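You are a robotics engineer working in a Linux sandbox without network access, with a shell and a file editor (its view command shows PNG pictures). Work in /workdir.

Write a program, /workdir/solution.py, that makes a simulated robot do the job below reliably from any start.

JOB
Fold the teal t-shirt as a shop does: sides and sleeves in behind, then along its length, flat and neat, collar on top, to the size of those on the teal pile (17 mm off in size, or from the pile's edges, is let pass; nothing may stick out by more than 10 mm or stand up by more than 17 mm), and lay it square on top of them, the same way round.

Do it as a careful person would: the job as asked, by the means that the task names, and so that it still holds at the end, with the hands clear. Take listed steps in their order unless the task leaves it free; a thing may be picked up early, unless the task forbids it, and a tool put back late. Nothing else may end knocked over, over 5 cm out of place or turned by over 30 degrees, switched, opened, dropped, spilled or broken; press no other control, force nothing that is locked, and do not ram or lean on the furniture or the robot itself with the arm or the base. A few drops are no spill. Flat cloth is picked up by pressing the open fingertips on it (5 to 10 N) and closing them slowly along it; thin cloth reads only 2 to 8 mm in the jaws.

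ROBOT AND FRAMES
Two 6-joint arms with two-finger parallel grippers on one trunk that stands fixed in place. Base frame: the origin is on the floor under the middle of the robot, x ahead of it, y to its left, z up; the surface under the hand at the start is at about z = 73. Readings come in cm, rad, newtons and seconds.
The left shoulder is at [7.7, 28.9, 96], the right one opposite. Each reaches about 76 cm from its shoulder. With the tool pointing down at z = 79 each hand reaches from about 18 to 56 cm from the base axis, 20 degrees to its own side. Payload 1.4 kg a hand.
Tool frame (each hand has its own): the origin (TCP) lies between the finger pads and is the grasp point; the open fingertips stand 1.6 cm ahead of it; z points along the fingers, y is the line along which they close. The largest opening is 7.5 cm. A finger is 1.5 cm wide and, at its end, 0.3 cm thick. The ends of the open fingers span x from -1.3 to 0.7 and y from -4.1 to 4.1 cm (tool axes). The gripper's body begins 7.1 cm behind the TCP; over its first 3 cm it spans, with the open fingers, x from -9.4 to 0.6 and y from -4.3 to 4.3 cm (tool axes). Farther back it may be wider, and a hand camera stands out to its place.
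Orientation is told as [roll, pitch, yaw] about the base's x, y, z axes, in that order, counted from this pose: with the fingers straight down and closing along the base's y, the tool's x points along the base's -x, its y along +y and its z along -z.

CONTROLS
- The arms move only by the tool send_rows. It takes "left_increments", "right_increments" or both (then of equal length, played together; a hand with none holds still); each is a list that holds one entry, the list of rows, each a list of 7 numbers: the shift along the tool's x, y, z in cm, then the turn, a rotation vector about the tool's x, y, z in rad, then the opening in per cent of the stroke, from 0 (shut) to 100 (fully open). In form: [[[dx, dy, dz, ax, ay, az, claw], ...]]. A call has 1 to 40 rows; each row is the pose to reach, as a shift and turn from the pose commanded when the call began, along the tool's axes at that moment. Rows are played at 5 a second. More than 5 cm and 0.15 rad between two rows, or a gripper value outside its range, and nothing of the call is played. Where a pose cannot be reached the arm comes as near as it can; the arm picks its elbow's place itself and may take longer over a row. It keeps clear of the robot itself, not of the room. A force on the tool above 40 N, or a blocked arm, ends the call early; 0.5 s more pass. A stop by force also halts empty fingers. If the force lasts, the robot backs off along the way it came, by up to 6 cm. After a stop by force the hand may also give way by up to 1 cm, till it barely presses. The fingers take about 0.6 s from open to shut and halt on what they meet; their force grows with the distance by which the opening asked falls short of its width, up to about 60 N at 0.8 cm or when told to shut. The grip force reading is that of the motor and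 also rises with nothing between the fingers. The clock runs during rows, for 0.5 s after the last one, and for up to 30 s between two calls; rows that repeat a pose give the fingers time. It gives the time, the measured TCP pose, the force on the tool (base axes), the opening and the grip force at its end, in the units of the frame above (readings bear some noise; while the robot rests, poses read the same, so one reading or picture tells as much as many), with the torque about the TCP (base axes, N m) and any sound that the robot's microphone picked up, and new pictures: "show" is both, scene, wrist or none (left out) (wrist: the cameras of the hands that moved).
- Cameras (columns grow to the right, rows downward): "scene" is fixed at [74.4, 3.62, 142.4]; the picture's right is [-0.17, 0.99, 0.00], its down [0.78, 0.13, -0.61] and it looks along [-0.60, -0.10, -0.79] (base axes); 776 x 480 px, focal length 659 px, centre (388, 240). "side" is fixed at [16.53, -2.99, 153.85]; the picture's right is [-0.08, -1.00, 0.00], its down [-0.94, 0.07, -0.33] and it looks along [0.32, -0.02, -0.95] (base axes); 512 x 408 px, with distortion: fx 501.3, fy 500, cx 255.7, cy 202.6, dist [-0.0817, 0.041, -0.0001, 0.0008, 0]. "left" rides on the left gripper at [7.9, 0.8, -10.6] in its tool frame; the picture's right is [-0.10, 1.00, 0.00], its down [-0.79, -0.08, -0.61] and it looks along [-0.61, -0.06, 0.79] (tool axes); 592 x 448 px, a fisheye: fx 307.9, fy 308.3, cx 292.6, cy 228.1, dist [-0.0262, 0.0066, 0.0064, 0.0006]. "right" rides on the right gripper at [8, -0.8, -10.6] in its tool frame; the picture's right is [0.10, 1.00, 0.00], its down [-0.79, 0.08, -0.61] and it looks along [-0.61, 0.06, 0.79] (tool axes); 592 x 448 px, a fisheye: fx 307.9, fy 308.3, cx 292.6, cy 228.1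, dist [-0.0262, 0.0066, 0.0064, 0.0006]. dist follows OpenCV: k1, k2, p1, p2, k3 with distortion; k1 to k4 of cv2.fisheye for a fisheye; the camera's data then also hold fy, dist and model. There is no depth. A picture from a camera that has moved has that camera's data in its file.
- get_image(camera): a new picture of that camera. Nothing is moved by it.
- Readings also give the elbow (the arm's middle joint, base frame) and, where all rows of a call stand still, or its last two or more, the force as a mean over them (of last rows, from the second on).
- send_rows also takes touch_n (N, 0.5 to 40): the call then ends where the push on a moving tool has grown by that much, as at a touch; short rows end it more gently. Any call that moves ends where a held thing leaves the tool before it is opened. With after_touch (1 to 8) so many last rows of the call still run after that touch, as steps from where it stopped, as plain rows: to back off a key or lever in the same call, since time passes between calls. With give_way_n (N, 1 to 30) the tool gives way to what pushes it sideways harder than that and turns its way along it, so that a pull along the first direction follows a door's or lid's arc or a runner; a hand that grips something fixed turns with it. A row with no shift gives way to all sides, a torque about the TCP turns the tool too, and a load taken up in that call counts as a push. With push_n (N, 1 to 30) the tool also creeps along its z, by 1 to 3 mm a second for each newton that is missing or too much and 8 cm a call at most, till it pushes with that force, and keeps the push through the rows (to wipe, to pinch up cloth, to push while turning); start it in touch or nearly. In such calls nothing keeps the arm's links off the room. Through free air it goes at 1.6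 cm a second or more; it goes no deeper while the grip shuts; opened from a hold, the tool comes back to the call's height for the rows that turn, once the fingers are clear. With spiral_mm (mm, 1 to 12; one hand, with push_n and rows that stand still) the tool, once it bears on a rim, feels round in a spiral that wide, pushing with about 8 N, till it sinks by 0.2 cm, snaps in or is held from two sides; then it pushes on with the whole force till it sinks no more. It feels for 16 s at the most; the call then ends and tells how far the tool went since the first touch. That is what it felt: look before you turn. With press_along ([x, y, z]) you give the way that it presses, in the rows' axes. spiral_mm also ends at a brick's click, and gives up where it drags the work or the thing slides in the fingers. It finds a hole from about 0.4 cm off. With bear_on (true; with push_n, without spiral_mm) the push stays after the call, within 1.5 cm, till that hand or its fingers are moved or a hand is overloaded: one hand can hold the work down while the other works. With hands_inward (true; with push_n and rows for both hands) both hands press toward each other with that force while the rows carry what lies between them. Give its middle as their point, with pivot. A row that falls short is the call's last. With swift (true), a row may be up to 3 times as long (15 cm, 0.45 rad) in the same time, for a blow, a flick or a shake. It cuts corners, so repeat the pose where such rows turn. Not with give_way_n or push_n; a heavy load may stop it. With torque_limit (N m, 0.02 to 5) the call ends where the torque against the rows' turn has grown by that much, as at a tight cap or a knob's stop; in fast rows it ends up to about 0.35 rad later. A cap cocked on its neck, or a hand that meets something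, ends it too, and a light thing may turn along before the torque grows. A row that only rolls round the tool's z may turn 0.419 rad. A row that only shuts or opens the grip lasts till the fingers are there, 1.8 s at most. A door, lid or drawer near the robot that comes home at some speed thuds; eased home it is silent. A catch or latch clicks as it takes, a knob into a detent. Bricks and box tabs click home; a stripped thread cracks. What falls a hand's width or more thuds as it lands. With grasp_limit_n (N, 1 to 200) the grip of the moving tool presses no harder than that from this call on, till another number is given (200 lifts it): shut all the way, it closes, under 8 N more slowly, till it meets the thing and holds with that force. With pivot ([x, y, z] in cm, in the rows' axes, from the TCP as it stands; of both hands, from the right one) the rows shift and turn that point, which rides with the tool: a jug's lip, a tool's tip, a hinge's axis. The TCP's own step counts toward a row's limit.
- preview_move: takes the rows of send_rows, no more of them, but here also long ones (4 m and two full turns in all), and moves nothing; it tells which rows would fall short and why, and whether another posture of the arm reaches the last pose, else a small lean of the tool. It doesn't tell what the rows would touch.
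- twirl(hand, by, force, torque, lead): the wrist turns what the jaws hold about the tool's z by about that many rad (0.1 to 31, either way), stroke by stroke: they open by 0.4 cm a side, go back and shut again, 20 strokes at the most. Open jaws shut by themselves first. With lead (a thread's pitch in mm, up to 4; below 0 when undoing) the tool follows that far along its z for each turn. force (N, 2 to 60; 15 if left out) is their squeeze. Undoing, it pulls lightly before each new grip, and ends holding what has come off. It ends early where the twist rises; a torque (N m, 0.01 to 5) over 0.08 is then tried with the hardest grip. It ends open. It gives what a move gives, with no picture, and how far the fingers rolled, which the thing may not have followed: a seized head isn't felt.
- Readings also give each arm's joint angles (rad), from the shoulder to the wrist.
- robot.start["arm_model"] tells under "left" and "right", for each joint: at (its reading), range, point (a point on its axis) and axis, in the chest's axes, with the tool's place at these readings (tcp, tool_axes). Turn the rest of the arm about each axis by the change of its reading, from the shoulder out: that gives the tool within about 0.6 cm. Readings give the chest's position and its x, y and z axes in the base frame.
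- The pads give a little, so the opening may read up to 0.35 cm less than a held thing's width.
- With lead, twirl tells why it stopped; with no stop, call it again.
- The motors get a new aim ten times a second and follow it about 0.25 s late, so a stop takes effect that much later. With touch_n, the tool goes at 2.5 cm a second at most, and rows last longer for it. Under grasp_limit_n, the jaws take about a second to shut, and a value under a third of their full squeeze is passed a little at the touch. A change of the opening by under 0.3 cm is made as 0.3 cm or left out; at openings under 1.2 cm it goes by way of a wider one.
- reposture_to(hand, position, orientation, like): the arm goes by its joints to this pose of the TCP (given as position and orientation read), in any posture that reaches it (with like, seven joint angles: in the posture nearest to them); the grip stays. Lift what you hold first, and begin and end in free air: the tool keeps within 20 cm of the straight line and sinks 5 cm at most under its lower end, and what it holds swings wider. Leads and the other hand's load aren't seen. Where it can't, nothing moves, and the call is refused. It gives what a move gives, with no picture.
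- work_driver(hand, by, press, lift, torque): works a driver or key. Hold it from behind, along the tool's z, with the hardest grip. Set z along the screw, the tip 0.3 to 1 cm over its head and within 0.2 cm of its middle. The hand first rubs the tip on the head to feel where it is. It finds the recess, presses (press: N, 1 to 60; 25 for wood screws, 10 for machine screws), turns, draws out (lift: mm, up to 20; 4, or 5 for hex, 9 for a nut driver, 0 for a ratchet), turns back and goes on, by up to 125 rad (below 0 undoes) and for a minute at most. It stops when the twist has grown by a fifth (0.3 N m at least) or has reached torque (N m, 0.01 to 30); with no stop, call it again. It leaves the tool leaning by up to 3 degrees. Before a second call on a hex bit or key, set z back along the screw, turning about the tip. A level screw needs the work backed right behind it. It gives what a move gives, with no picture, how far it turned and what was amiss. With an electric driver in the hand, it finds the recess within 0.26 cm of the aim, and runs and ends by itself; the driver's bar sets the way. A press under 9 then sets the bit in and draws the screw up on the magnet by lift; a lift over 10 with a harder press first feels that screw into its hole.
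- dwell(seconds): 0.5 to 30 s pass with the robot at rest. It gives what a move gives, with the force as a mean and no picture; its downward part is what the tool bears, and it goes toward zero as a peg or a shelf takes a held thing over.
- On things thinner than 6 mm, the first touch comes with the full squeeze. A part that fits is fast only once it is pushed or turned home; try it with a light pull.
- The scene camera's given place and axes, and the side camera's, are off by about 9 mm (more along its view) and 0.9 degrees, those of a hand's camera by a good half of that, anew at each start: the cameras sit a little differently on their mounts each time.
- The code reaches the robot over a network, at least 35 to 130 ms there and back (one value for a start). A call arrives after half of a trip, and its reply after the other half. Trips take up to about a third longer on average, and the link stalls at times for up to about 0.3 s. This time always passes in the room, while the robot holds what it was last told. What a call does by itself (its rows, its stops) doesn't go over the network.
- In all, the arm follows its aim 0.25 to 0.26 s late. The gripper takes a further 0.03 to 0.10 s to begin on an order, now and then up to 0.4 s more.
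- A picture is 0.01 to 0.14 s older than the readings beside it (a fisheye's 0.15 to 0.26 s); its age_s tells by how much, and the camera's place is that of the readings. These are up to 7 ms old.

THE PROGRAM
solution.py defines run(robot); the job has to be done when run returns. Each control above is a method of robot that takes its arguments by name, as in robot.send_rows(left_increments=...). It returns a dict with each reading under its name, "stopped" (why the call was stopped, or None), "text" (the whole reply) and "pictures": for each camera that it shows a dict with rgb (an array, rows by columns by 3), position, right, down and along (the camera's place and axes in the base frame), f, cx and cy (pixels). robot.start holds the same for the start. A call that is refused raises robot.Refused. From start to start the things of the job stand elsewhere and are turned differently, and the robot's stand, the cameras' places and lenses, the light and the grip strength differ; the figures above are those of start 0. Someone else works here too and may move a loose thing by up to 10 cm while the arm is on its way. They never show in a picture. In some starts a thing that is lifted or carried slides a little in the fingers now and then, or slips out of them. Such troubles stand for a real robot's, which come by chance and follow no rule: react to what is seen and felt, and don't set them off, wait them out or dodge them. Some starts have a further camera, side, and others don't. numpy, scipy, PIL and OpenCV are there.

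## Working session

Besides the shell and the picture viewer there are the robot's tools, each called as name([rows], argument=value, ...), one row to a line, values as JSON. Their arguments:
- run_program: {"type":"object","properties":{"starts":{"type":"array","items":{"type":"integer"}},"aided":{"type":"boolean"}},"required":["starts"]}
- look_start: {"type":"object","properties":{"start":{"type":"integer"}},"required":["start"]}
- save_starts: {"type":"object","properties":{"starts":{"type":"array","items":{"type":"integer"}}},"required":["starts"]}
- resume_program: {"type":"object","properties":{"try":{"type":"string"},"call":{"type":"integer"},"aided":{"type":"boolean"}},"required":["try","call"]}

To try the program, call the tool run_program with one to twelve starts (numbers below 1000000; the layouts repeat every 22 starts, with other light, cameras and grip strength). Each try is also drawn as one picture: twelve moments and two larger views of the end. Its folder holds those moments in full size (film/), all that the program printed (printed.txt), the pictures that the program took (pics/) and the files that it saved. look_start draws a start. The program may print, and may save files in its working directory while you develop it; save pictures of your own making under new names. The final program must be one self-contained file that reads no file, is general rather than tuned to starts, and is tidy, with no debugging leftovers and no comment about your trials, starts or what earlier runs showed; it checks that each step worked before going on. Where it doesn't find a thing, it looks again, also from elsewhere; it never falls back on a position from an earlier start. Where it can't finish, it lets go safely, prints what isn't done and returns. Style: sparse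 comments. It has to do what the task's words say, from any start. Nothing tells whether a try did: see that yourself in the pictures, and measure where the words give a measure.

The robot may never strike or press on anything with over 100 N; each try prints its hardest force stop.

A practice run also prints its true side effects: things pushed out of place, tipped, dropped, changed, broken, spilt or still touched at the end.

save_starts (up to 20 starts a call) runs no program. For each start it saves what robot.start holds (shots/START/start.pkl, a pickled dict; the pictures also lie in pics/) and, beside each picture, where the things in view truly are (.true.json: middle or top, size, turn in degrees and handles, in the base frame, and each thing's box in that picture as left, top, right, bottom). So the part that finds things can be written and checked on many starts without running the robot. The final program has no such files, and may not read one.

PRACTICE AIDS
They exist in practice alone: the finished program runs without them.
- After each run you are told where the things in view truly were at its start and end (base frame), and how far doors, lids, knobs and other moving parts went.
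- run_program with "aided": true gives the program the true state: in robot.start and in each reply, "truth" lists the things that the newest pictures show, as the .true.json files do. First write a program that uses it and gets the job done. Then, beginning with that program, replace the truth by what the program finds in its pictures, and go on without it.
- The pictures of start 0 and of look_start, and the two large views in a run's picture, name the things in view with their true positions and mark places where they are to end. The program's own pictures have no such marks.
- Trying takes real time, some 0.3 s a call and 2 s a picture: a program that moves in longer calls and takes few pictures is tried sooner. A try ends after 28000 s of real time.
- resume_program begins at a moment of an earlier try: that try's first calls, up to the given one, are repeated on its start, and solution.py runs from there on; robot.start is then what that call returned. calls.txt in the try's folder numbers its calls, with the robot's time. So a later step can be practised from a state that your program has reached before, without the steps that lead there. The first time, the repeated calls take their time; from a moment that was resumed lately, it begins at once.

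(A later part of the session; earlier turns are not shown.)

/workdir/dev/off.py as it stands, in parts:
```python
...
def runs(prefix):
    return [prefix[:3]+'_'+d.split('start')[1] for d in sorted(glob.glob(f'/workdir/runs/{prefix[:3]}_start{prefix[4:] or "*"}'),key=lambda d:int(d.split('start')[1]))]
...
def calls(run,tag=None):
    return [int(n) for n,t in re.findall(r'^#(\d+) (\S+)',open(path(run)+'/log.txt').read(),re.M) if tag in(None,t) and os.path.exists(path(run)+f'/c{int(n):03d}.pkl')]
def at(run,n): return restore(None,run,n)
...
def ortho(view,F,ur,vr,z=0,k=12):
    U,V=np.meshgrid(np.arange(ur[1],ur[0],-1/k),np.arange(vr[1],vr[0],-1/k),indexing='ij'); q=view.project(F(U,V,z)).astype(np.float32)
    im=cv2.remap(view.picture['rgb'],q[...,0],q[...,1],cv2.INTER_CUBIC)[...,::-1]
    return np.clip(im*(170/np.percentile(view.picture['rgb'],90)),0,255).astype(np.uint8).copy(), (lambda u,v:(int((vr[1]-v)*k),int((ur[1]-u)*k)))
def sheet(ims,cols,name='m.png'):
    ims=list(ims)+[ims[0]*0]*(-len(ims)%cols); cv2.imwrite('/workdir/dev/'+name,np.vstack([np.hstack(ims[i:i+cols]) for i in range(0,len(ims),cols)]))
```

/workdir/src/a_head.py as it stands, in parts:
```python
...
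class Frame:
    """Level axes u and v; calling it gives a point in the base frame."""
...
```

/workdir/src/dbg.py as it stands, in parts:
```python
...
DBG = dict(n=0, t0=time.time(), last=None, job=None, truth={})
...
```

run_program(starts=[9,11,4,25,34,43,63,44,59,82,72,76], aided=true)

```text
start 9: the program ran to its end; ended at 166 s after 44 calls; force stops 0; side effects: none; picture: runs/021_start9/film.png
truly, at the start (base frame, cm): teal t-shirt middle [47.3, 10.7, 73.2], its own corners (two of the hem, then the upper outer ends) [[24.4, -6.3, 73.2], [23.9, 27.0, 73.2], [58.4, 36.1, 73.3], [59.2, -14.3, 73.3]], the middle of its top edge [67.6, 11.0, 73.2], 100% lying open; folded teal t-shirt middle [30.8, 44.9, 76.1], turned -85.0 degrees; folded teal t-shirt middle [32.2, 44.5, 74.0], turned -88.0 degrees
truly, at the end (base frame, cm): teal t-shirt middle [29.8, 44.4, 78.8], its own corners (two of the hem, then the upper outer ends) [[34.3, 52.9, 78.9], [38.4, 42.1, 77.9], [31.5, 47.8, 78.4], [35.2, 41.7, 79.1]], the middle of its top edge [42.9, 45.9, 78.2], 27% lying open; folded teal t-shirt middle [30.8, 44.9, 76.1], turned -85.0 degrees; folded teal t-shirt middle [32.2, 44.5, 74.0], turned -88.0 degrees

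start 11: the program ran to its end; ended at 147 s after 46 calls; force stops 0; side effects: none; picture: runs/021_start11/film.png
truly, at the start (base frame, cm): teal t-shirt middle [51.4, -2.6, 73.2], its own corners (two of the hem, then the upper outer ends) [[30.0, -21.4, 73.2], [26.8, 11.7, 73.2], [60.4, 23.6, 73.3], [65.3, -26.7, 73.3]], the middle of its top edge [71.6, -0.7, 73.2], 100% lying open; folded teal t-shirt middle [53.2, 46.5, 76.1], turned -75.0 degrees
truly, at the end (base frame, cm): teal t-shirt middle [53.3, 47.2, 78.8], its own corners (two of the hem, then the upper outer ends) [[57.5, 54.2, 77.3], [62.5, 45.6, 78.5], [56.5, 51.2, 78.7], [58.1, 44.4, 79.6]], the middle of its top edge [64.8, 51.3, 76.9], 27% lying open; folded teal t-shirt middle [53.1, 46.5, 76.1], turned -75.0 degrees; folded teal t-shirt middle [54.5, 46.7, 74.0], turned -78.0 degrees

start 4: the program ran to its end; ended at 184 s after 50 calls; force stops 0; side effects: none; picture: runs/021_start4/film.png
truly, at the start (base frame, cm): teal t-shirt middle [43.4, 9.3, 73.2], its own corners (two of the hem, then the upper outer ends) [[17.3, -2.2, 73.2], [24.2, 30.3, 73.2], [59.8, 31.6, 73.3], [49.4, -17.8, 73.3]], the middle of its top edge [63.2, 5.1, 73.2], 100% lying open; folded teal t-shirt middle [40.1, 60.3, 76.1], turned -72.0 degrees; folded teal t-shirt middle [41.4, 60.3, 74.0], turned -75.0 degrees
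truly, at the end (base frame, cm): teal t-shirt middle [39.4, 60.3, 78.9], its own corners (two of the hem, then the upper outer ends) [[42.5, 71.9, 78.4], [47.5, 58.4, 78.1], [42.3, 64.1, 78.4], [43.7, 56.7, 78.4]], the middle of its top edge [50.2, 62.6, 77.3], 26% lying open; folded teal t-shirt middle [40.1, 60.3, 76.1], turned -72.0 degrees; folded teal t-shirt middle [41.4, 60.3, 74.0], turned -75.0 degrees

start 25: the program ran to its end; ended at 156 s after 44 calls; force stops 0; side effects: none; picture: runs/021_start25/film.png
truly, at the start (base frame, cm): teal t-shirt middle [46.7, -8.5, 73.2], its own corners (two of the hem, then the upper outer ends) [[31.1, -32.4, 73.2], [19.0, -1.4, 73.2], [48.2, 19.2, 73.3], [66.5, -27.8, 73.3]], the middle of its top edge [65.6, -1.1, 73.2], 100% lying open; folded teal t-shirt middle [32.0, 32.0, 76.1], turned -82.0 degrees; folded teal t-shirt middle [33.3, 31.8, 74.0], turned -85.0 degrees
truly, at the end (base frame, cm): teal t-shirt middle [31.6, 33.1, 78.7], its own corners (two of the hem, then the upper outer ends) [[35.0, 45.2, 73.2], [38.2, 29.7, 77.9], [35.8, 36.8, 78.1], [36.0, 29.7, 78.6]], the middle of its top edge [42.0, 35.3, 78.2], 26% lying open; folded teal t-shirt middle [32.0, 32.0, 76.1], turned -82.0 degrees; folded teal t-shirt middle [33.3, 31.8, 74.0], turned -85.0 degrees

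start 34: the program ran to its end; ended at 161 s after 45 calls; force stops 0; side effects: none; picture: runs/021_start34/film.png
truly, at the start (base frame, cm): teal t-shirt middle [53.3, 9.3, 73.2], its own corners (two of the hem, then the upper outer ends) [[29.0, -5.6, 73.2], [31.5, 27.6, 73.2], [66.7, 33.6, 73.3], [62.9, -16.8, 73.3]], the middle of its top edge [73.5, 7.7, 73.2], 100% lying open; folded teal t-shirt middle [50.8, 46.6, 76.1], turned -71.0 degrees; folded teal t-shirt middle [52.1, 46.5, 74.0], turned -73.0 degrees
truly, at the end (base frame, cm): teal t-shirt middle [50.2, 47.2, 78.8], its own corners (two of the hem, then the upper outer ends) [[54.2, 56.2, 77.5], [58.2, 45.2, 78.5], [55.0, 51.9, 78.0], [55.7, 43.1, 78.9]], the middle of its top edge [61.4, 49.4, 77.3], 28% lying open; folded teal t-shirt middle [50.8, 46.6, 76.1], turned -71.0 degrees; folded teal t-shirt middle [52.1, 46.5, 74.0], turned -73.0 degrees

start 43: the program ran to its end; ended at 156 s after 44 calls; force stops 0; side effects: none; picture: runs/021_start43/film.png
truly, at the start (base frame, cm): teal t-shirt middle [51.2, -4.0, 73.2], its own corners (two of the hem, then the upper outer ends) [[29.2, -22.1, 73.2], [27.0, 11.2, 73.2], [61.0, 22.0, 73.3], [64.3, -28.4, 73.3]], the middle of its top edge [71.4, -2.7, 73.2], 100% lying open; folded teal t-shirt middle [45.2, 46.9, 76.1], turned -111.0 degrees; folded teal t-shirt middle [45.8, 46.2, 74.0], turned -113.0 degrees
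truly, at the end (base frame, cm): teal t-shirt middle [47.4, 46.0, 78.8], its own corners (two of the hem, then the upper outer ends) [[53.7, 51.9, 77.6], [50.6, 39.8, 77.3], [60.9, 39.7, 75.2], [48.4, 41.5, 78.7]], the middle of its top edge [53.9, 42.8, 77.3], 28% lying open; folded teal t-shirt middle [45.2, 46.9, 76.1], turned -111.0 degrees; folded teal t-shirt middle [45.8, 46.2, 74.0], turned -113.0 degrees

start 63: the program ran to its end; ended at 149 s after 45 calls; force stops 0; side effects: none; picture: runs/021_start63/film.png
truly, at the start (base frame, cm): teal t-shirt middle [43.3, -3.4, 73.2], its own corners (two of the hem, then the upper outer ends) [[17.4, -15.3, 73.2], [23.7, 17.3, 73.2], [59.4, 19.2, 73.3], [49.8, -30.4, 73.3]], the middle of its top edge [63.2, -7.3, 73.2], 100% lying open; folded teal t-shirt middle [34.0, 49.2, 76.1], turned -59.0 degrees; folded teal t-shirt middle [35.2, 48.7, 74.0], turned -62.0 degrees
truly, at the end (base frame, cm): teal t-shirt middle [33.3, 48.9, 78.8], its own corners (two of the hem, then the upper outer ends) [[34.9, 58.8, 78.5], [43.5, 46.6, 77.5], [34.1, 53.4, 78.6], [37.0, 47.2, 78.7]], the middle of its top edge [43.0, 55.4, 78.1], 29% lying open; folded teal t-shirt middle [34.0, 49.2, 76.1], turned -59.0 degrees; folded teal t-shirt middle [35.2, 48.7, 74.0], turned -62.0 degrees

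start 44: the program ran to its end; ended at 158 s after 45 calls; force stops 0; side effects: none; picture: runs/021_start44/film.png
truly, at the start (base frame, cm): teal t-shirt middle [48.6, -5.9, 73.2], its own corners (two of the hem, then the upper outer ends) [[23.1, -18.7, 73.2], [28.3, 14.2, 73.2], [63.9, 17.2, 73.3], [56.0, -32.6, 73.3]], the middle of its top edge [68.6, -9.1, 73.2], 100% lying open; folded teal t-shirt middle [43.7, 36.8, 76.1], turned -108.0 degrees; folded teal t-shirt middle [44.3, 35.9, 74.0], turned -111.0 degrees
truly, at the end (base frame, cm): teal t-shirt middle [43.0, 36.9, 78.8], its own corners (two of the hem, then the upper outer ends) [[52.7, 44.6, 77.9], [48.5, 30.2, 78.8], [47.9, 39.0, 78.0], [44.0, 30.4, 78.8]], the middle of its top edge [54.8, 32.3, 76.1], 28% lying open; folded teal t-shirt middle [43.7, 36.8, 76.1], turned -108.0 degrees; folded teal t-shirt middle [44.3, 35.9, 74.0], turned -111.0 degrees

start 59: the program ran to its end; ended at 156 s after 49 calls; force stops 0; side effects: none; picture: runs/021_start59/film.png
truly, at the start (base frame, cm): teal t-shirt middle [43.4, -6.4, 73.2], its own corners (two of the hem, then the upper outer ends) [[19.3, -21.6, 73.2], [21.3, 11.6, 73.2], [56.5, 18.0, 73.3], [53.3, -32.3, 73.3]], the middle of its top edge [63.7, -7.7, 73.2], 100% lying open
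truly, at the end (base frame, cm): teal t-shirt middle [48.5, 43.7, 78.9], its own corners (two of the hem, then the upper outer ends) [[53.2, 51.3, 77.8], [57.0, 38.0, 77.6], [52.4, 48.4, 79.7], [54.5, 41.2, 77.6]], the middle of its top edge [58.6, 45.4, 77.3], 25% lying open; folded teal t-shirt middle [49.0, 42.5, 76.1], turned -81.0 degrees; folded teal t-shirt middle [50.4, 42.5, 74.0], turned -84.0 degrees

start 82: the program ran to its end; ended at 154 s after 48 calls; force stops 0; side effects: none; picture: runs/021_start82/film.png
truly, at the start (base frame, cm): teal t-shirt middle [44.4, -4.5, 73.2], its own corners (two of the hem, then the upper outer ends) [[22.0, -22.1, 73.2], [20.6, 11.2, 73.2], [54.8, 21.2, 73.3], [56.9, -29.2, 73.3]], the middle of its top edge [64.7, -3.6, 73.2], 100% lying open; folded teal t-shirt middle [34.5, 35.8, 76.1], turned -90.0 degrees; folded teal t-shirt middle [35.6, 34.9, 74.0], turned -93.0 degrees
truly, at the end (base frame, cm): teal t-shirt middle [34.1, 36.8, 78.8], its own corners (two of the hem, then the upper outer ends) [[39.6, 45.3, 79.8], [42.8, 32.8, 78.0], [38.6, 41.6, 80.7], [38.4, 32.3, 78.1]], the middle of its top edge [44.6, 36.5, 77.8], 26% lying open; folded teal t-shirt middle [34.5, 35.8, 76.1], turned -90.0 degrees; folded teal t-shirt middle [35.6, 34.9, 74.0], turned -93.0 degrees

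start 72: the program ran to its end; ended at 63 s after 21 calls; force stops 2, the hardest at 40 N; side effects: child tee is still touched; picture: runs/021_start72/film.png
truly, at the start (base frame, cm): teal t-shirt middle [50.6, 0.9, 73.2], its own corners (two of the hem, then the upper outer ends) [[25.8, -13.2, 73.2], [29.3, 19.9, 73.2], [64.7, 24.8, 73.3], [59.4, -25.4, 73.3]], the middle of its top edge [70.8, -1.2, 73.2], 100% lying open; folded teal t-shirt middle [46.9, 41.3, 76.1], turned -78.0 degrees; folded teal t-shirt middle [48.3, 41.4, 74.0], turned -80.0 degrees
truly, at the end (base frame, cm): teal t-shirt middle [49.1, 0.0, 73.7], its own corners (two of the hem, then the upper outer ends) [[27.2, -3.1, 74.8], [28.8, 11.1, 74.3], [59.3, -1.4, 74.6], [59.9, 3.0, 75.5]], the middle of its top edge [68.8, 0.3, 73.2], 52% lying open; folded teal t-shirt middle [48.3, 41.4, 74.0], turned -80.0 degrees; folded teal t-shirt middle [46.9, 41.3, 76.1], turned -78.0 degrees
Not done: stopped in row 2 (right hand): the force on the tool passed its limit at 40 N (the readings are from after the stop); the commanded pose is now the measured one

start 76: the program ran to its end; ended at 107 s after 31 calls; force stops 0; side effects: none; picture: runs/021_start76/film.png
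truly, at the start (base frame, cm): teal t-shirt middle [42.4, 9.3, 73.2], its own corners (two of the hem, then the upper outer ends) [[16.7, -3.1, 73.2], [22.5, 29.7, 73.2], [58.1, 32.2, 73.3], [49.4, -17.5, 73.3]], the middle of its top edge [62.4, 5.8, 73.2], 100% lying open; folded teal t-shirt middle [40.6, 59.8, 76.1], turned -88.0 degrees; folded teal t-shirt middle [41.7, 59.1, 74.0], turned -91.0 degrees
truly, at the end (base frame, cm): teal t-shirt middle [46.4, -4.0, 73.5], its own corners (two of the hem, then the upper outer ends) [[24.1, -15.5, 73.3], [24.5, 2.3, 74.5], [57.5, -5.2, 75.0], [54.5, -25.8, 73.3]], the middle of its top edge [66.1, -2.2, 73.2], 76% lying open
Not done: the shirt is not where it was
```

```bash
cd /workdir; for s in 9 11 4 25 34 43 63 44 59 82 72 76; do echo "== $s $(grep -h -E 'SETBACK|Traceback' runs/021_start$s/log.txt | cut -c1-150)"; grep -h REL runs/021_start$s/log.txt; grep -h misfit runs/021_start$s/log.txt | awk '{printf "%s ", $2} END {print ""}'; done; python3 dev/pp.py 4 440 021 inspect:0/l
```

```text
== 9 
REL centre [-1.0, -0.4, 1.6] corners [[10.6, 7.9, 0.0], [-11.3, 6.2, 3.5], [-7.8, -11.0, 3.4], [13.6, -2.3, 0.7]] neck [12.1, -0.1, 1.0] hem [[4.2, 7.7, 1.7], [7.3, -3.5, 0.7]] top 5.4
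0.0 0.0 0.0 0.0 0.0 0.0 
== 11 
REL centre [0.4, 0.6, 1.6] corners [[10.9, 8.4, -0.1], [-9.4, 8.3, 2.8], [-7.0, -9.0, 3.4], [12.5, -5.9, -0.7]] neck [12.5, 1.6, -0.3] hem [[6.2, 6.3, 0.1], [8.8, -3.3, 1.3]] top 4.8
0.0 0.0 0.0 0.0 0.0 0.0 
== 4 
REL centre [-0.7, 0.2, 1.7] corners [[10.7, 7.9, -0.1], [-10.9, 7.6, 3.5], [-4.1, -8.8, 3.1], [11.8, -4.4, -0.5]] neck [10.3, -0.9, 0.1] hem [[5.9, 10.3, 1.2], [6.5, -4.1, 0.9]] top 7.4
0.0 0.0 0.0 0.0 0.0 0.0 0.0 
== 25 
REL centre [-0.2, 1.1, 1.5] corners [[4.8, 12.7, -4.0], [-10.6, 8.6, 2.1], [-3.2, -7.2, 2.2], [11.9, -5.3, 0.5]] neck [10.4, 1.9, 1.0] hem [[4.8, 12.7, -4.0], [5.8, -3.1, 0.7]] top 6.6
0.0 0.0 0.0 0.0 0.0 0.0 
== 34 
REL centre [-0.4, 0.8, 1.6] corners [[10.9, 8.2, 0.1], [-11.0, 9.3, 1.6], [-8.4, -8.6, 1.8], [11.9, -5.4, 0.5]] neck [10.9, -0.8, 0.1] hem [[6.3, 8.0, 0.3], [6.5, -3.7, 1.3]] top 4.1
0.0 0.0 0.0 0.0 0.0 0.0 
== 43 
REL centre [2.4, -0.1, 1.6] corners [[2.3, 9.1, 0.5], [-10.8, 3.7, 2.2], [4.3, -12.3, 0.0], [17.5, 0.1, -1.2]] neck [9.6, -0.7, 0.1] hem [[6.1, 7.7, 0.4], [7.6, -4.7, 0.1]] top 4.6
0.0 0.0 0.0 0.0 0.0 0.0 
== 63 
REL centre [-0.8, 0.1, 1.6] corners [[11.9, 5.7, 0.6], [-10.2, 7.5, 2.7], [-7.1, -9.9, 2.3], [12.2, -6.5, -0.1]] neck [10.9, 0.7, 0.9] hem [[5.7, 7.8, 1.3], [6.8, -7.1, 0.3]] top 5.9
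0.0 0.0 0.0 0.0 0.0 0.0 
== 44 
REL centre [-0.7, -0.1, 1.6] corners [[-10.0, 8.2, 3.5], [-8.0, -8.9, 3.4], [10.9, -9.4, -0.3], [12.4, 6.0, -0.6]] neck [11.9, -0.8, -1.1] hem [[6.1, 10.2, 0.7], [6.6, -4.8, 1.6]] top 5.1
0.0 0.0 0.0 0.0 0.0 0.0 
== 59 
REL centre [-0.3, 1.3, 1.7] corners [[11.7, 8.1, 0.1], [-10.0, 9.3, 3.9], [-8.4, -5.1, 2.1], [11.5, -6.5, 0.6]] neck [9.9, 1.4, 0.1] hem [[5.5, 8.0, 0.6], [7.2, -5.7, 0.4]] top 6.9
0.0 0.0 0.0 0.0 0.0 0.0 
== 82 
REL centre [-0.4, 1.0, 1.6] corners [[9.5, 9.2, 0.5], [-9.9, 8.3, 2.0], [-7.7, -8.9, 2.6], [12.6, -3.0, -0.1]] neck [10.1, 0.7, 0.6] hem [[5.1, 9.5, 2.6], [8.3, -3.0, 0.8]] top 5.2
0.0 0.0 0.0 0.0 0.0 0.0 0.0 
== 72 SETBACK Setback('stopped in row 2 (right hand): the force on the tool passed its limit at 40 N (the readings are from after the stop); the commanded p
REL centre [-6.4, -40.9, -3.5] corners [[-24.0, -25.8, -2.9], [-30.2, -44.0, -3.3], [9.8, -53.8, -3.2], [13.9, -35.9, -3.2]] neck [12.9, -44.7, -4.0] hem [[-28.5, -39.3, -2.4], [-24.0, -25.8, -2.9]] top -0.9
0.0 0.0 0.0 
== 76 SETBACK Setback('a pose was out of reach')
SETBACK Setback('a pose was out of reach')
SETBACK Setback('a pose was out of reach')
SETBACK Setback('the shirt is not where it was')
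REL centre [3.6, -64.0, -3.7] corners [[23.5, -52.9, -3.2], [-17.9, -51.7, -1.9], [-19.1, -74.7, -3.9], [12.8, -84.6, -4.1]] neck [23.3, -62.9, -4.0] hem [[-19.1, -74.7, -3.9], [-18.1, -56.9, -2.7]] top -1.9
0.0 0.0 0.0 0.0 0.0 0.0 0.0 
```

View /workdir/dev/m.png

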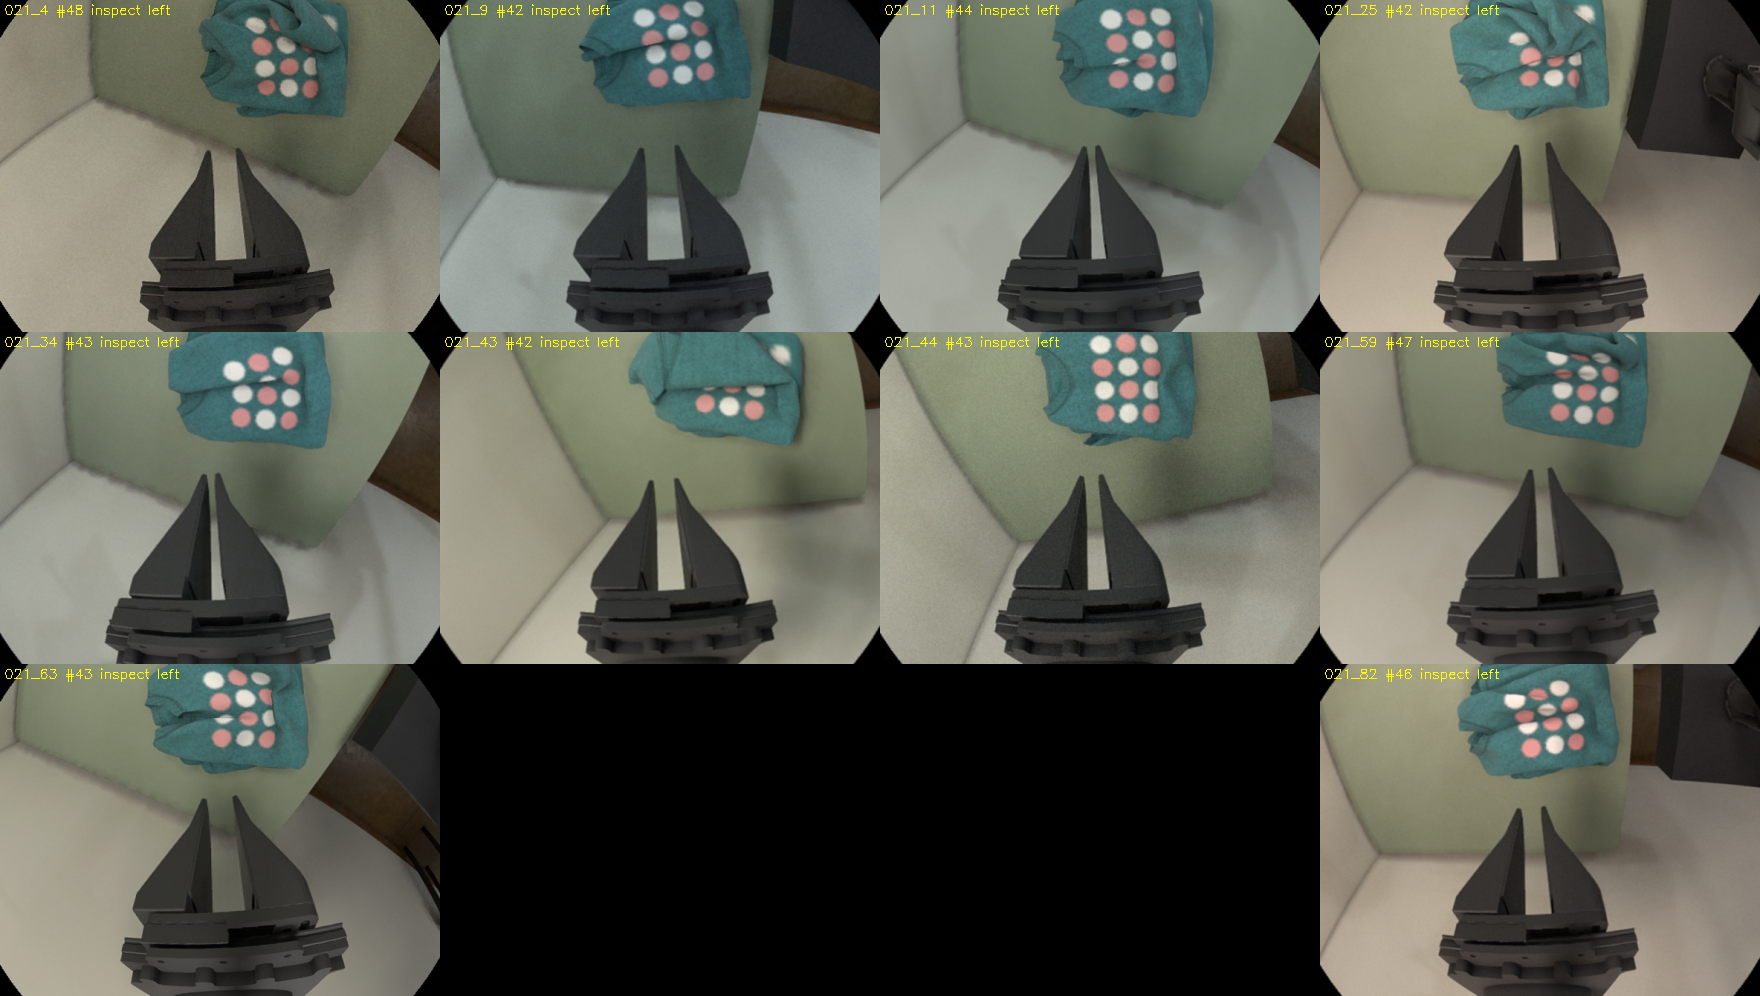

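```bash
cd /workdir; cat > dev/t11.py <<'E'
exec(open('/workdir/dev/off.py').read())
import sys
ims=[]
for run in runs(sys.argv[1]):
    ns=calls(run,'go_home')
    J=at(run,ns[-1]); t=DBG['truth']['teal t-shirt']; c=np.array(t['centre']); F=Frame((c[0],c[1],73),0.)
    for v in J.views[:2]:
        im,f=ortho(v,F,(-15,16),(-13,13),1.5,9); cv2.putText(im,run+f" {t['top_z']-73:.1f}",(4,14),0,0.5,(0,255,255),1); ims.append(im)
sheet(ims,8)
E
python3 dev/t11.py 021; cp dev/m.png dev/m1.png; python3 dev/pp.py 4 440 021 lay:0/s
```

```text
(no output)
```

View /workdir/dev/m1.png

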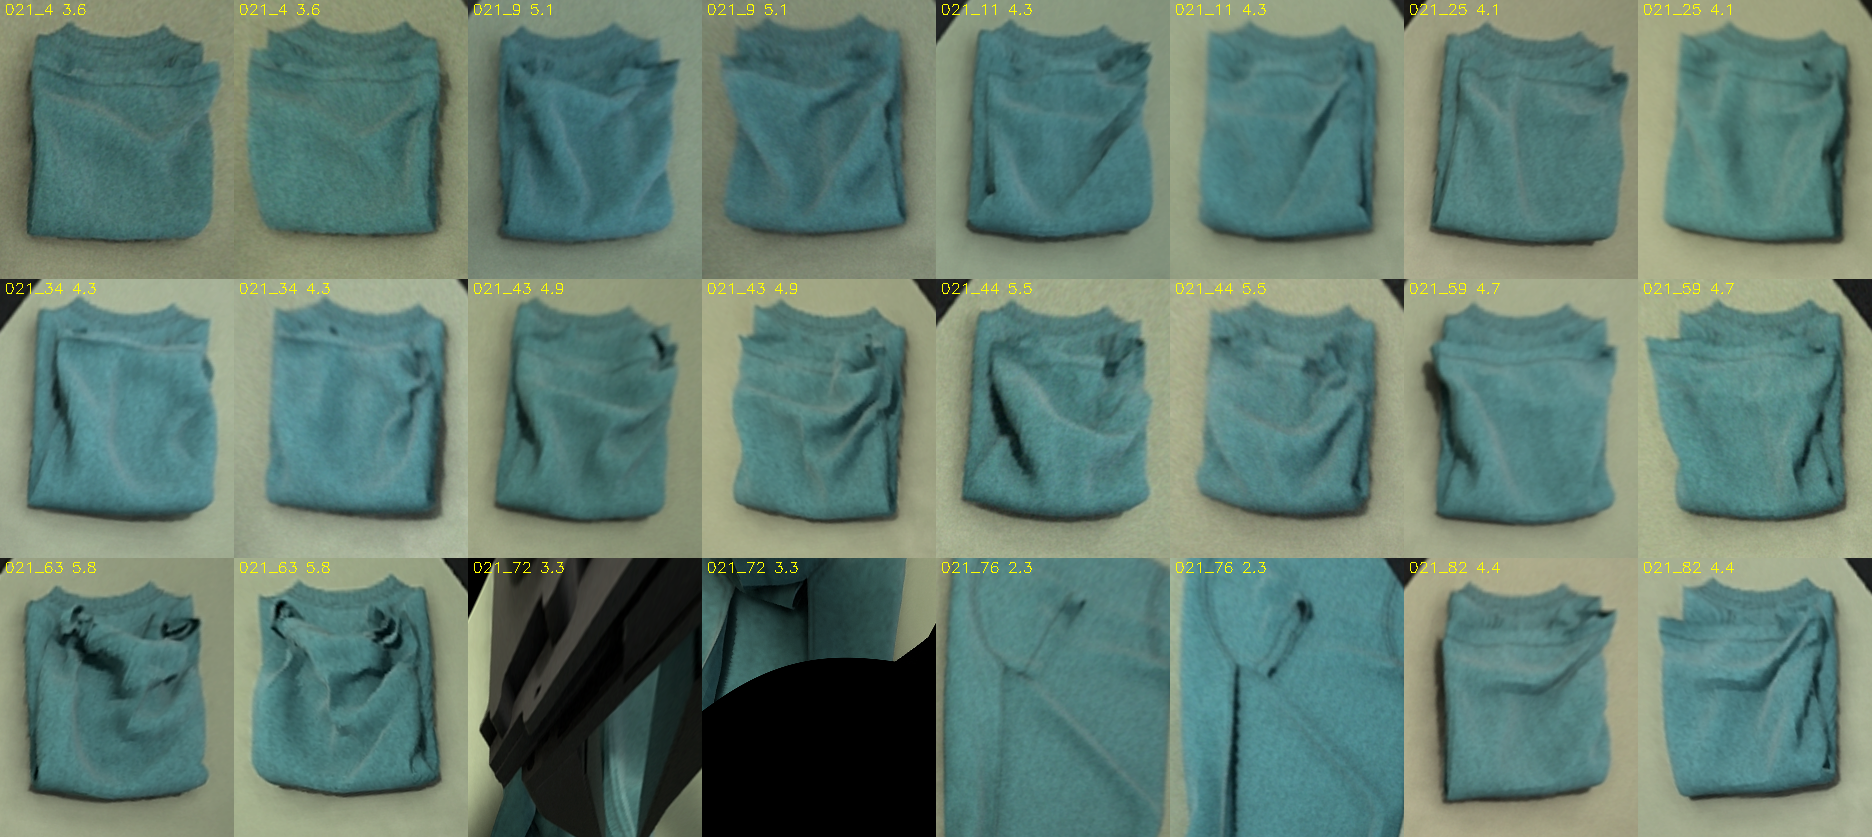

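View /workdir/runs/021_start44/film.png

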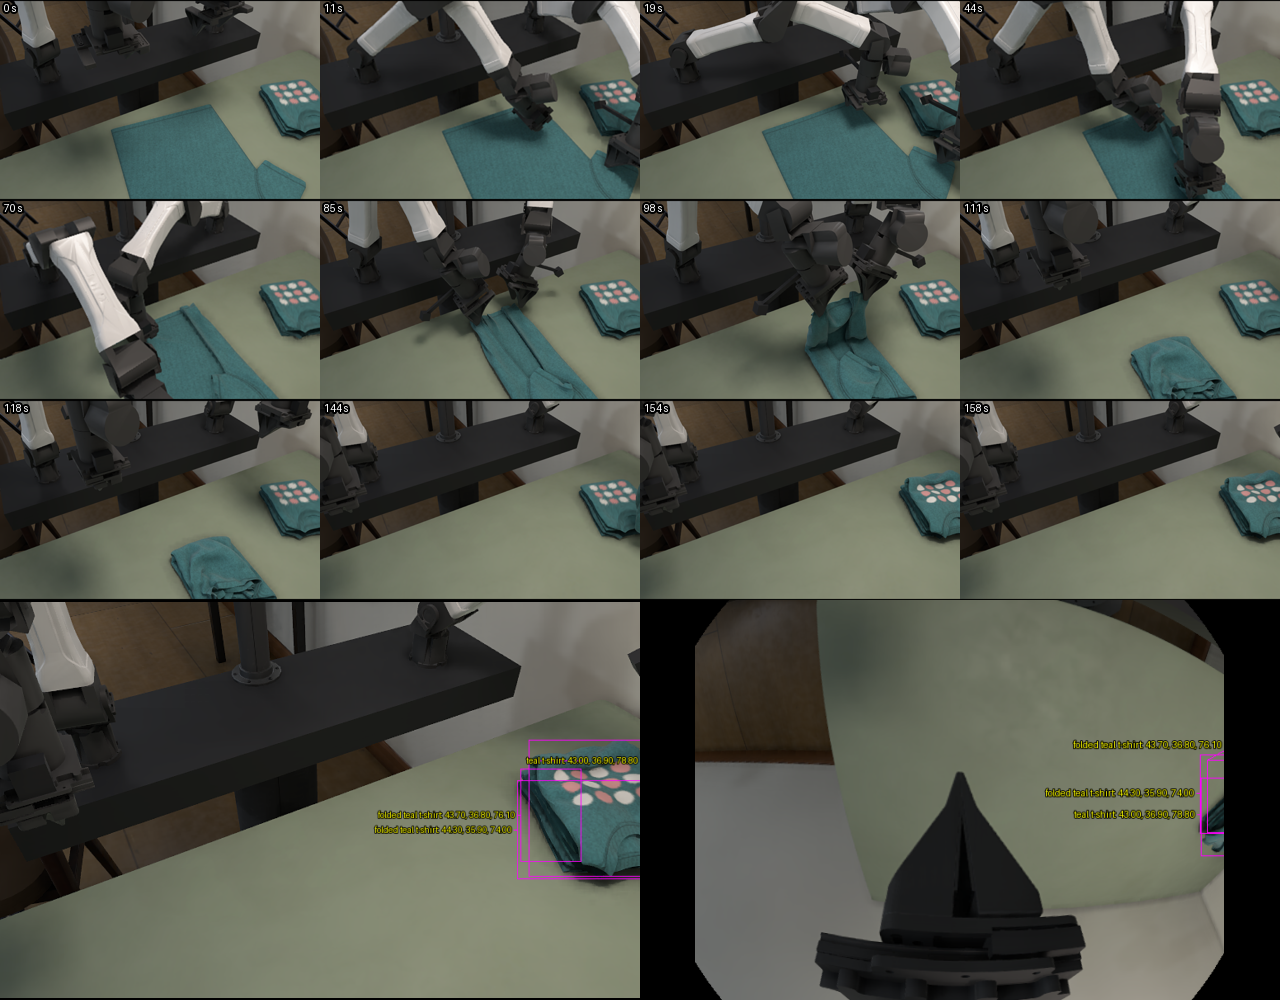

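```bash
cd /workdir; python3 dev/pp.py 5 370 021 lay:0/l 100,0,592,380; for s in 9 11 4 25 34 43 63 44 59 82; do echo "== $s"; grep -A1 -E '^#[0-9]+ (pinch|take_packet|lay)' runs/021_start$s/log.txt | grep -A1 -E '^#(3[3-9]|4)' | grep -E '^    l' | tail -6 | head -3| cut -c1-140; done
```

```text
== 9
    l [43.44  0.58 73.42] err [ 2.19 -0.15  0.12] [-0.8 -4.6 -0.5] F [-3.3, 3.4, 10.9] w 1.48 g 5.7
    l [45.11  0.69 74.71] err [ 0.16 -0.19  0.41] [-0.3 -0.7 -0.3] F [-9.0, 7.2, 2.0] w 0.83 g 17.3
    l [ 36.06  18.11 101.22] err [0.06 0.11 0.22] [-1.5 -5.3 -0.4] F [6.9, -3.9, 3.3] w 0.67 g 42.6
== 11
    l [46.9  -0.46 74.8 ] err [-0.24 -0.48  0.5 ] [-0.4 -0.3 -0.2] F [-11.5, 6.5, 2.6] w 1.02 g 5.3
    l [ 36.15  17.93 100.86] err [ 0.15 -0.07 -0.14] [ 0.1 -0.9 -0.1] F [7.2, -3.9, 2.0] w 0.7 g 11.1
    l [54.   42.74 99.23] err [-0.57 -0.08 -0.67] [0.4 1.6 0.3] F [-9.3, -4.9, -5.1] w 0.67 g 9.4
== 4
    l [43.75 -0.24 74.59] err [-0.07 -0.06  0.29] [-0.1 -0.1  0.1] F [-11.0, 10.4, 2.0] w 0.78 g 18.0
    l [ 36.03  18.28 101.04] err [0.03 0.28 0.04] [-0.9 -4.6 -0.8] F [7.0, -4.5, 4.3] w 0.65 g 38.5
    l [44.55 48.33 99.54] err [-0.51  0.26 -0.51] [0.5 1.7 0.5] F [-7.7, -6.2, -4.9] w 0.65 g 8.1
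== 25
    l [42.86 -0.21 73.51] err [-0.71  0.23  0.21] [1.  1.4 0. ] F [-8.8, 8.1, 9.0] w 1.48 g 2.7
    l [43.27 -0.21 74.25] err [-0.31  0.24 -0.05] [0.8 0.9 0. ] F [-1.3, 0.4, -2.5] w 0.63 g 13.1
    l [ 35.99  18.35 101.01] err [-0.01  0.35  0.01] [-0.1 -1.3  0.1] F [1.9, -1.3, -2.1] w 0.67 g 6.5
== 34
    l [44.51  1.36 74.21] err [-0.49  0.4  -0.09] [ 1.1  1.1 -0.2] F [2.7, -3.2, -2.8] w 0.61 g 16.9
    l [ 36.19  18.05 101.21] err [0.19 0.05 0.21] [ 0.2 -0.8  0.2] F [-0.6, -0.5, -4.0] w 0.61 g 10.7
    l [ 51.55  42.64 100.29] err [-0.53  0.02 -0.47] [-0.   1.4  0.3] F [-8.7, -3.9, -5.3] w 0.61 g 9.8
== 43
    l [43.21 -0.51 73.48] err [-0.93  0.05  0.18] [ 0.4  1.7 -0.3] F [-8.1, 5.8, 9.8] w 1.22 g 5.0
    l [43.45 -0.48 74.1 ] err [-0.68  0.09 -0.2 ] [ 0.4  1.3 -0.4] F [4.9, -5.9, -2.9] w 0.91 g 5.5
    l [ 35.91  18.17 101.  ] err [-0.09  0.17 -0.  ] [-0.6 -1.8  0. ] F [7.5, -4.2, 3.6] w 0.68 g 10.1
== 63
    l [44.46 -0.64 74.24] err [-0.2  -0.03 -0.06] [-0.1  0.7 -0.3] F [4.0, -6.3, -2.6] w 0.81 g 6.8
    l [ 36.17  18.32 101.4 ] err [0.17 0.32 0.4 ] [-1.2 -4.1  0.1] F [5.7, -4.1, 4.1] w 0.75 g 4.9
    l [41.52 45.53 99.25] err [-0.38  0.17 -0.64] [-0.3  1.7  0.4] F [-7.6, -5.0, -4.3] w 0.6 g 8.1
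== 44
    l [46.42  0.9  73.55] err [-0.33  0.44  0.25] [0.9 0.5 0. ] F [3.1, -3.9, 13.5] w 1.4 g 2.1
    l [46.3   1.14 74.33] err [-0.44  0.68  0.03] [ 0.9  0.5 -0. ] F [8.7, -10.6, -1.5] w 0.92 g 5.5
    l [ 36.06  18.13 100.7 ] err [ 0.06  0.13 -0.3 ] [-0.5 -3.4 -0.2] F [7.2, -4.6, 3.1] w 0.64 g 25.2
== 59
    l [45.54 -1.31 74.13] err [ 0.34 -0.14 -0.17] [-1.3 -1.4 -0.3] F [3.9, -5.4, -2.9] w 0.83 g 8.4
    l [ 35.72  18.26 101.31] err [-0.28  0.26  0.31] [-1.4 -5.9  0.1] F [5.8, -3.9, 3.1] w 0.8 g 7.1
    l [57.74 42.72 99.21] err [-0.38  0.48 -0.25] [0.7 1.4 0.6] F [-10.1, -4.6, -4.6] w 0.77 g 5.5
== 82
    l [42.48 -1.11 73.19] err [ 1.45 -0.02 -0.11] [-0.4 -3.  -0.3] F [-5.0, 5.1, 12.4] w 1.5 g 5.7
    l [44.31 -1.02 74.7 ] err [0.27 0.07 0.4 ] [-0.1 -0.6 -0.2] F [-11.8, 10.1, 0.4] w 0.79 g 8.9
    l [ 35.87  18.17 101.03] err [-0.13  0.17  0.03] [-0.8 -5.1 -0.1] F [7.2, -4.0, 4.1] w 0.77 g 7.5
```

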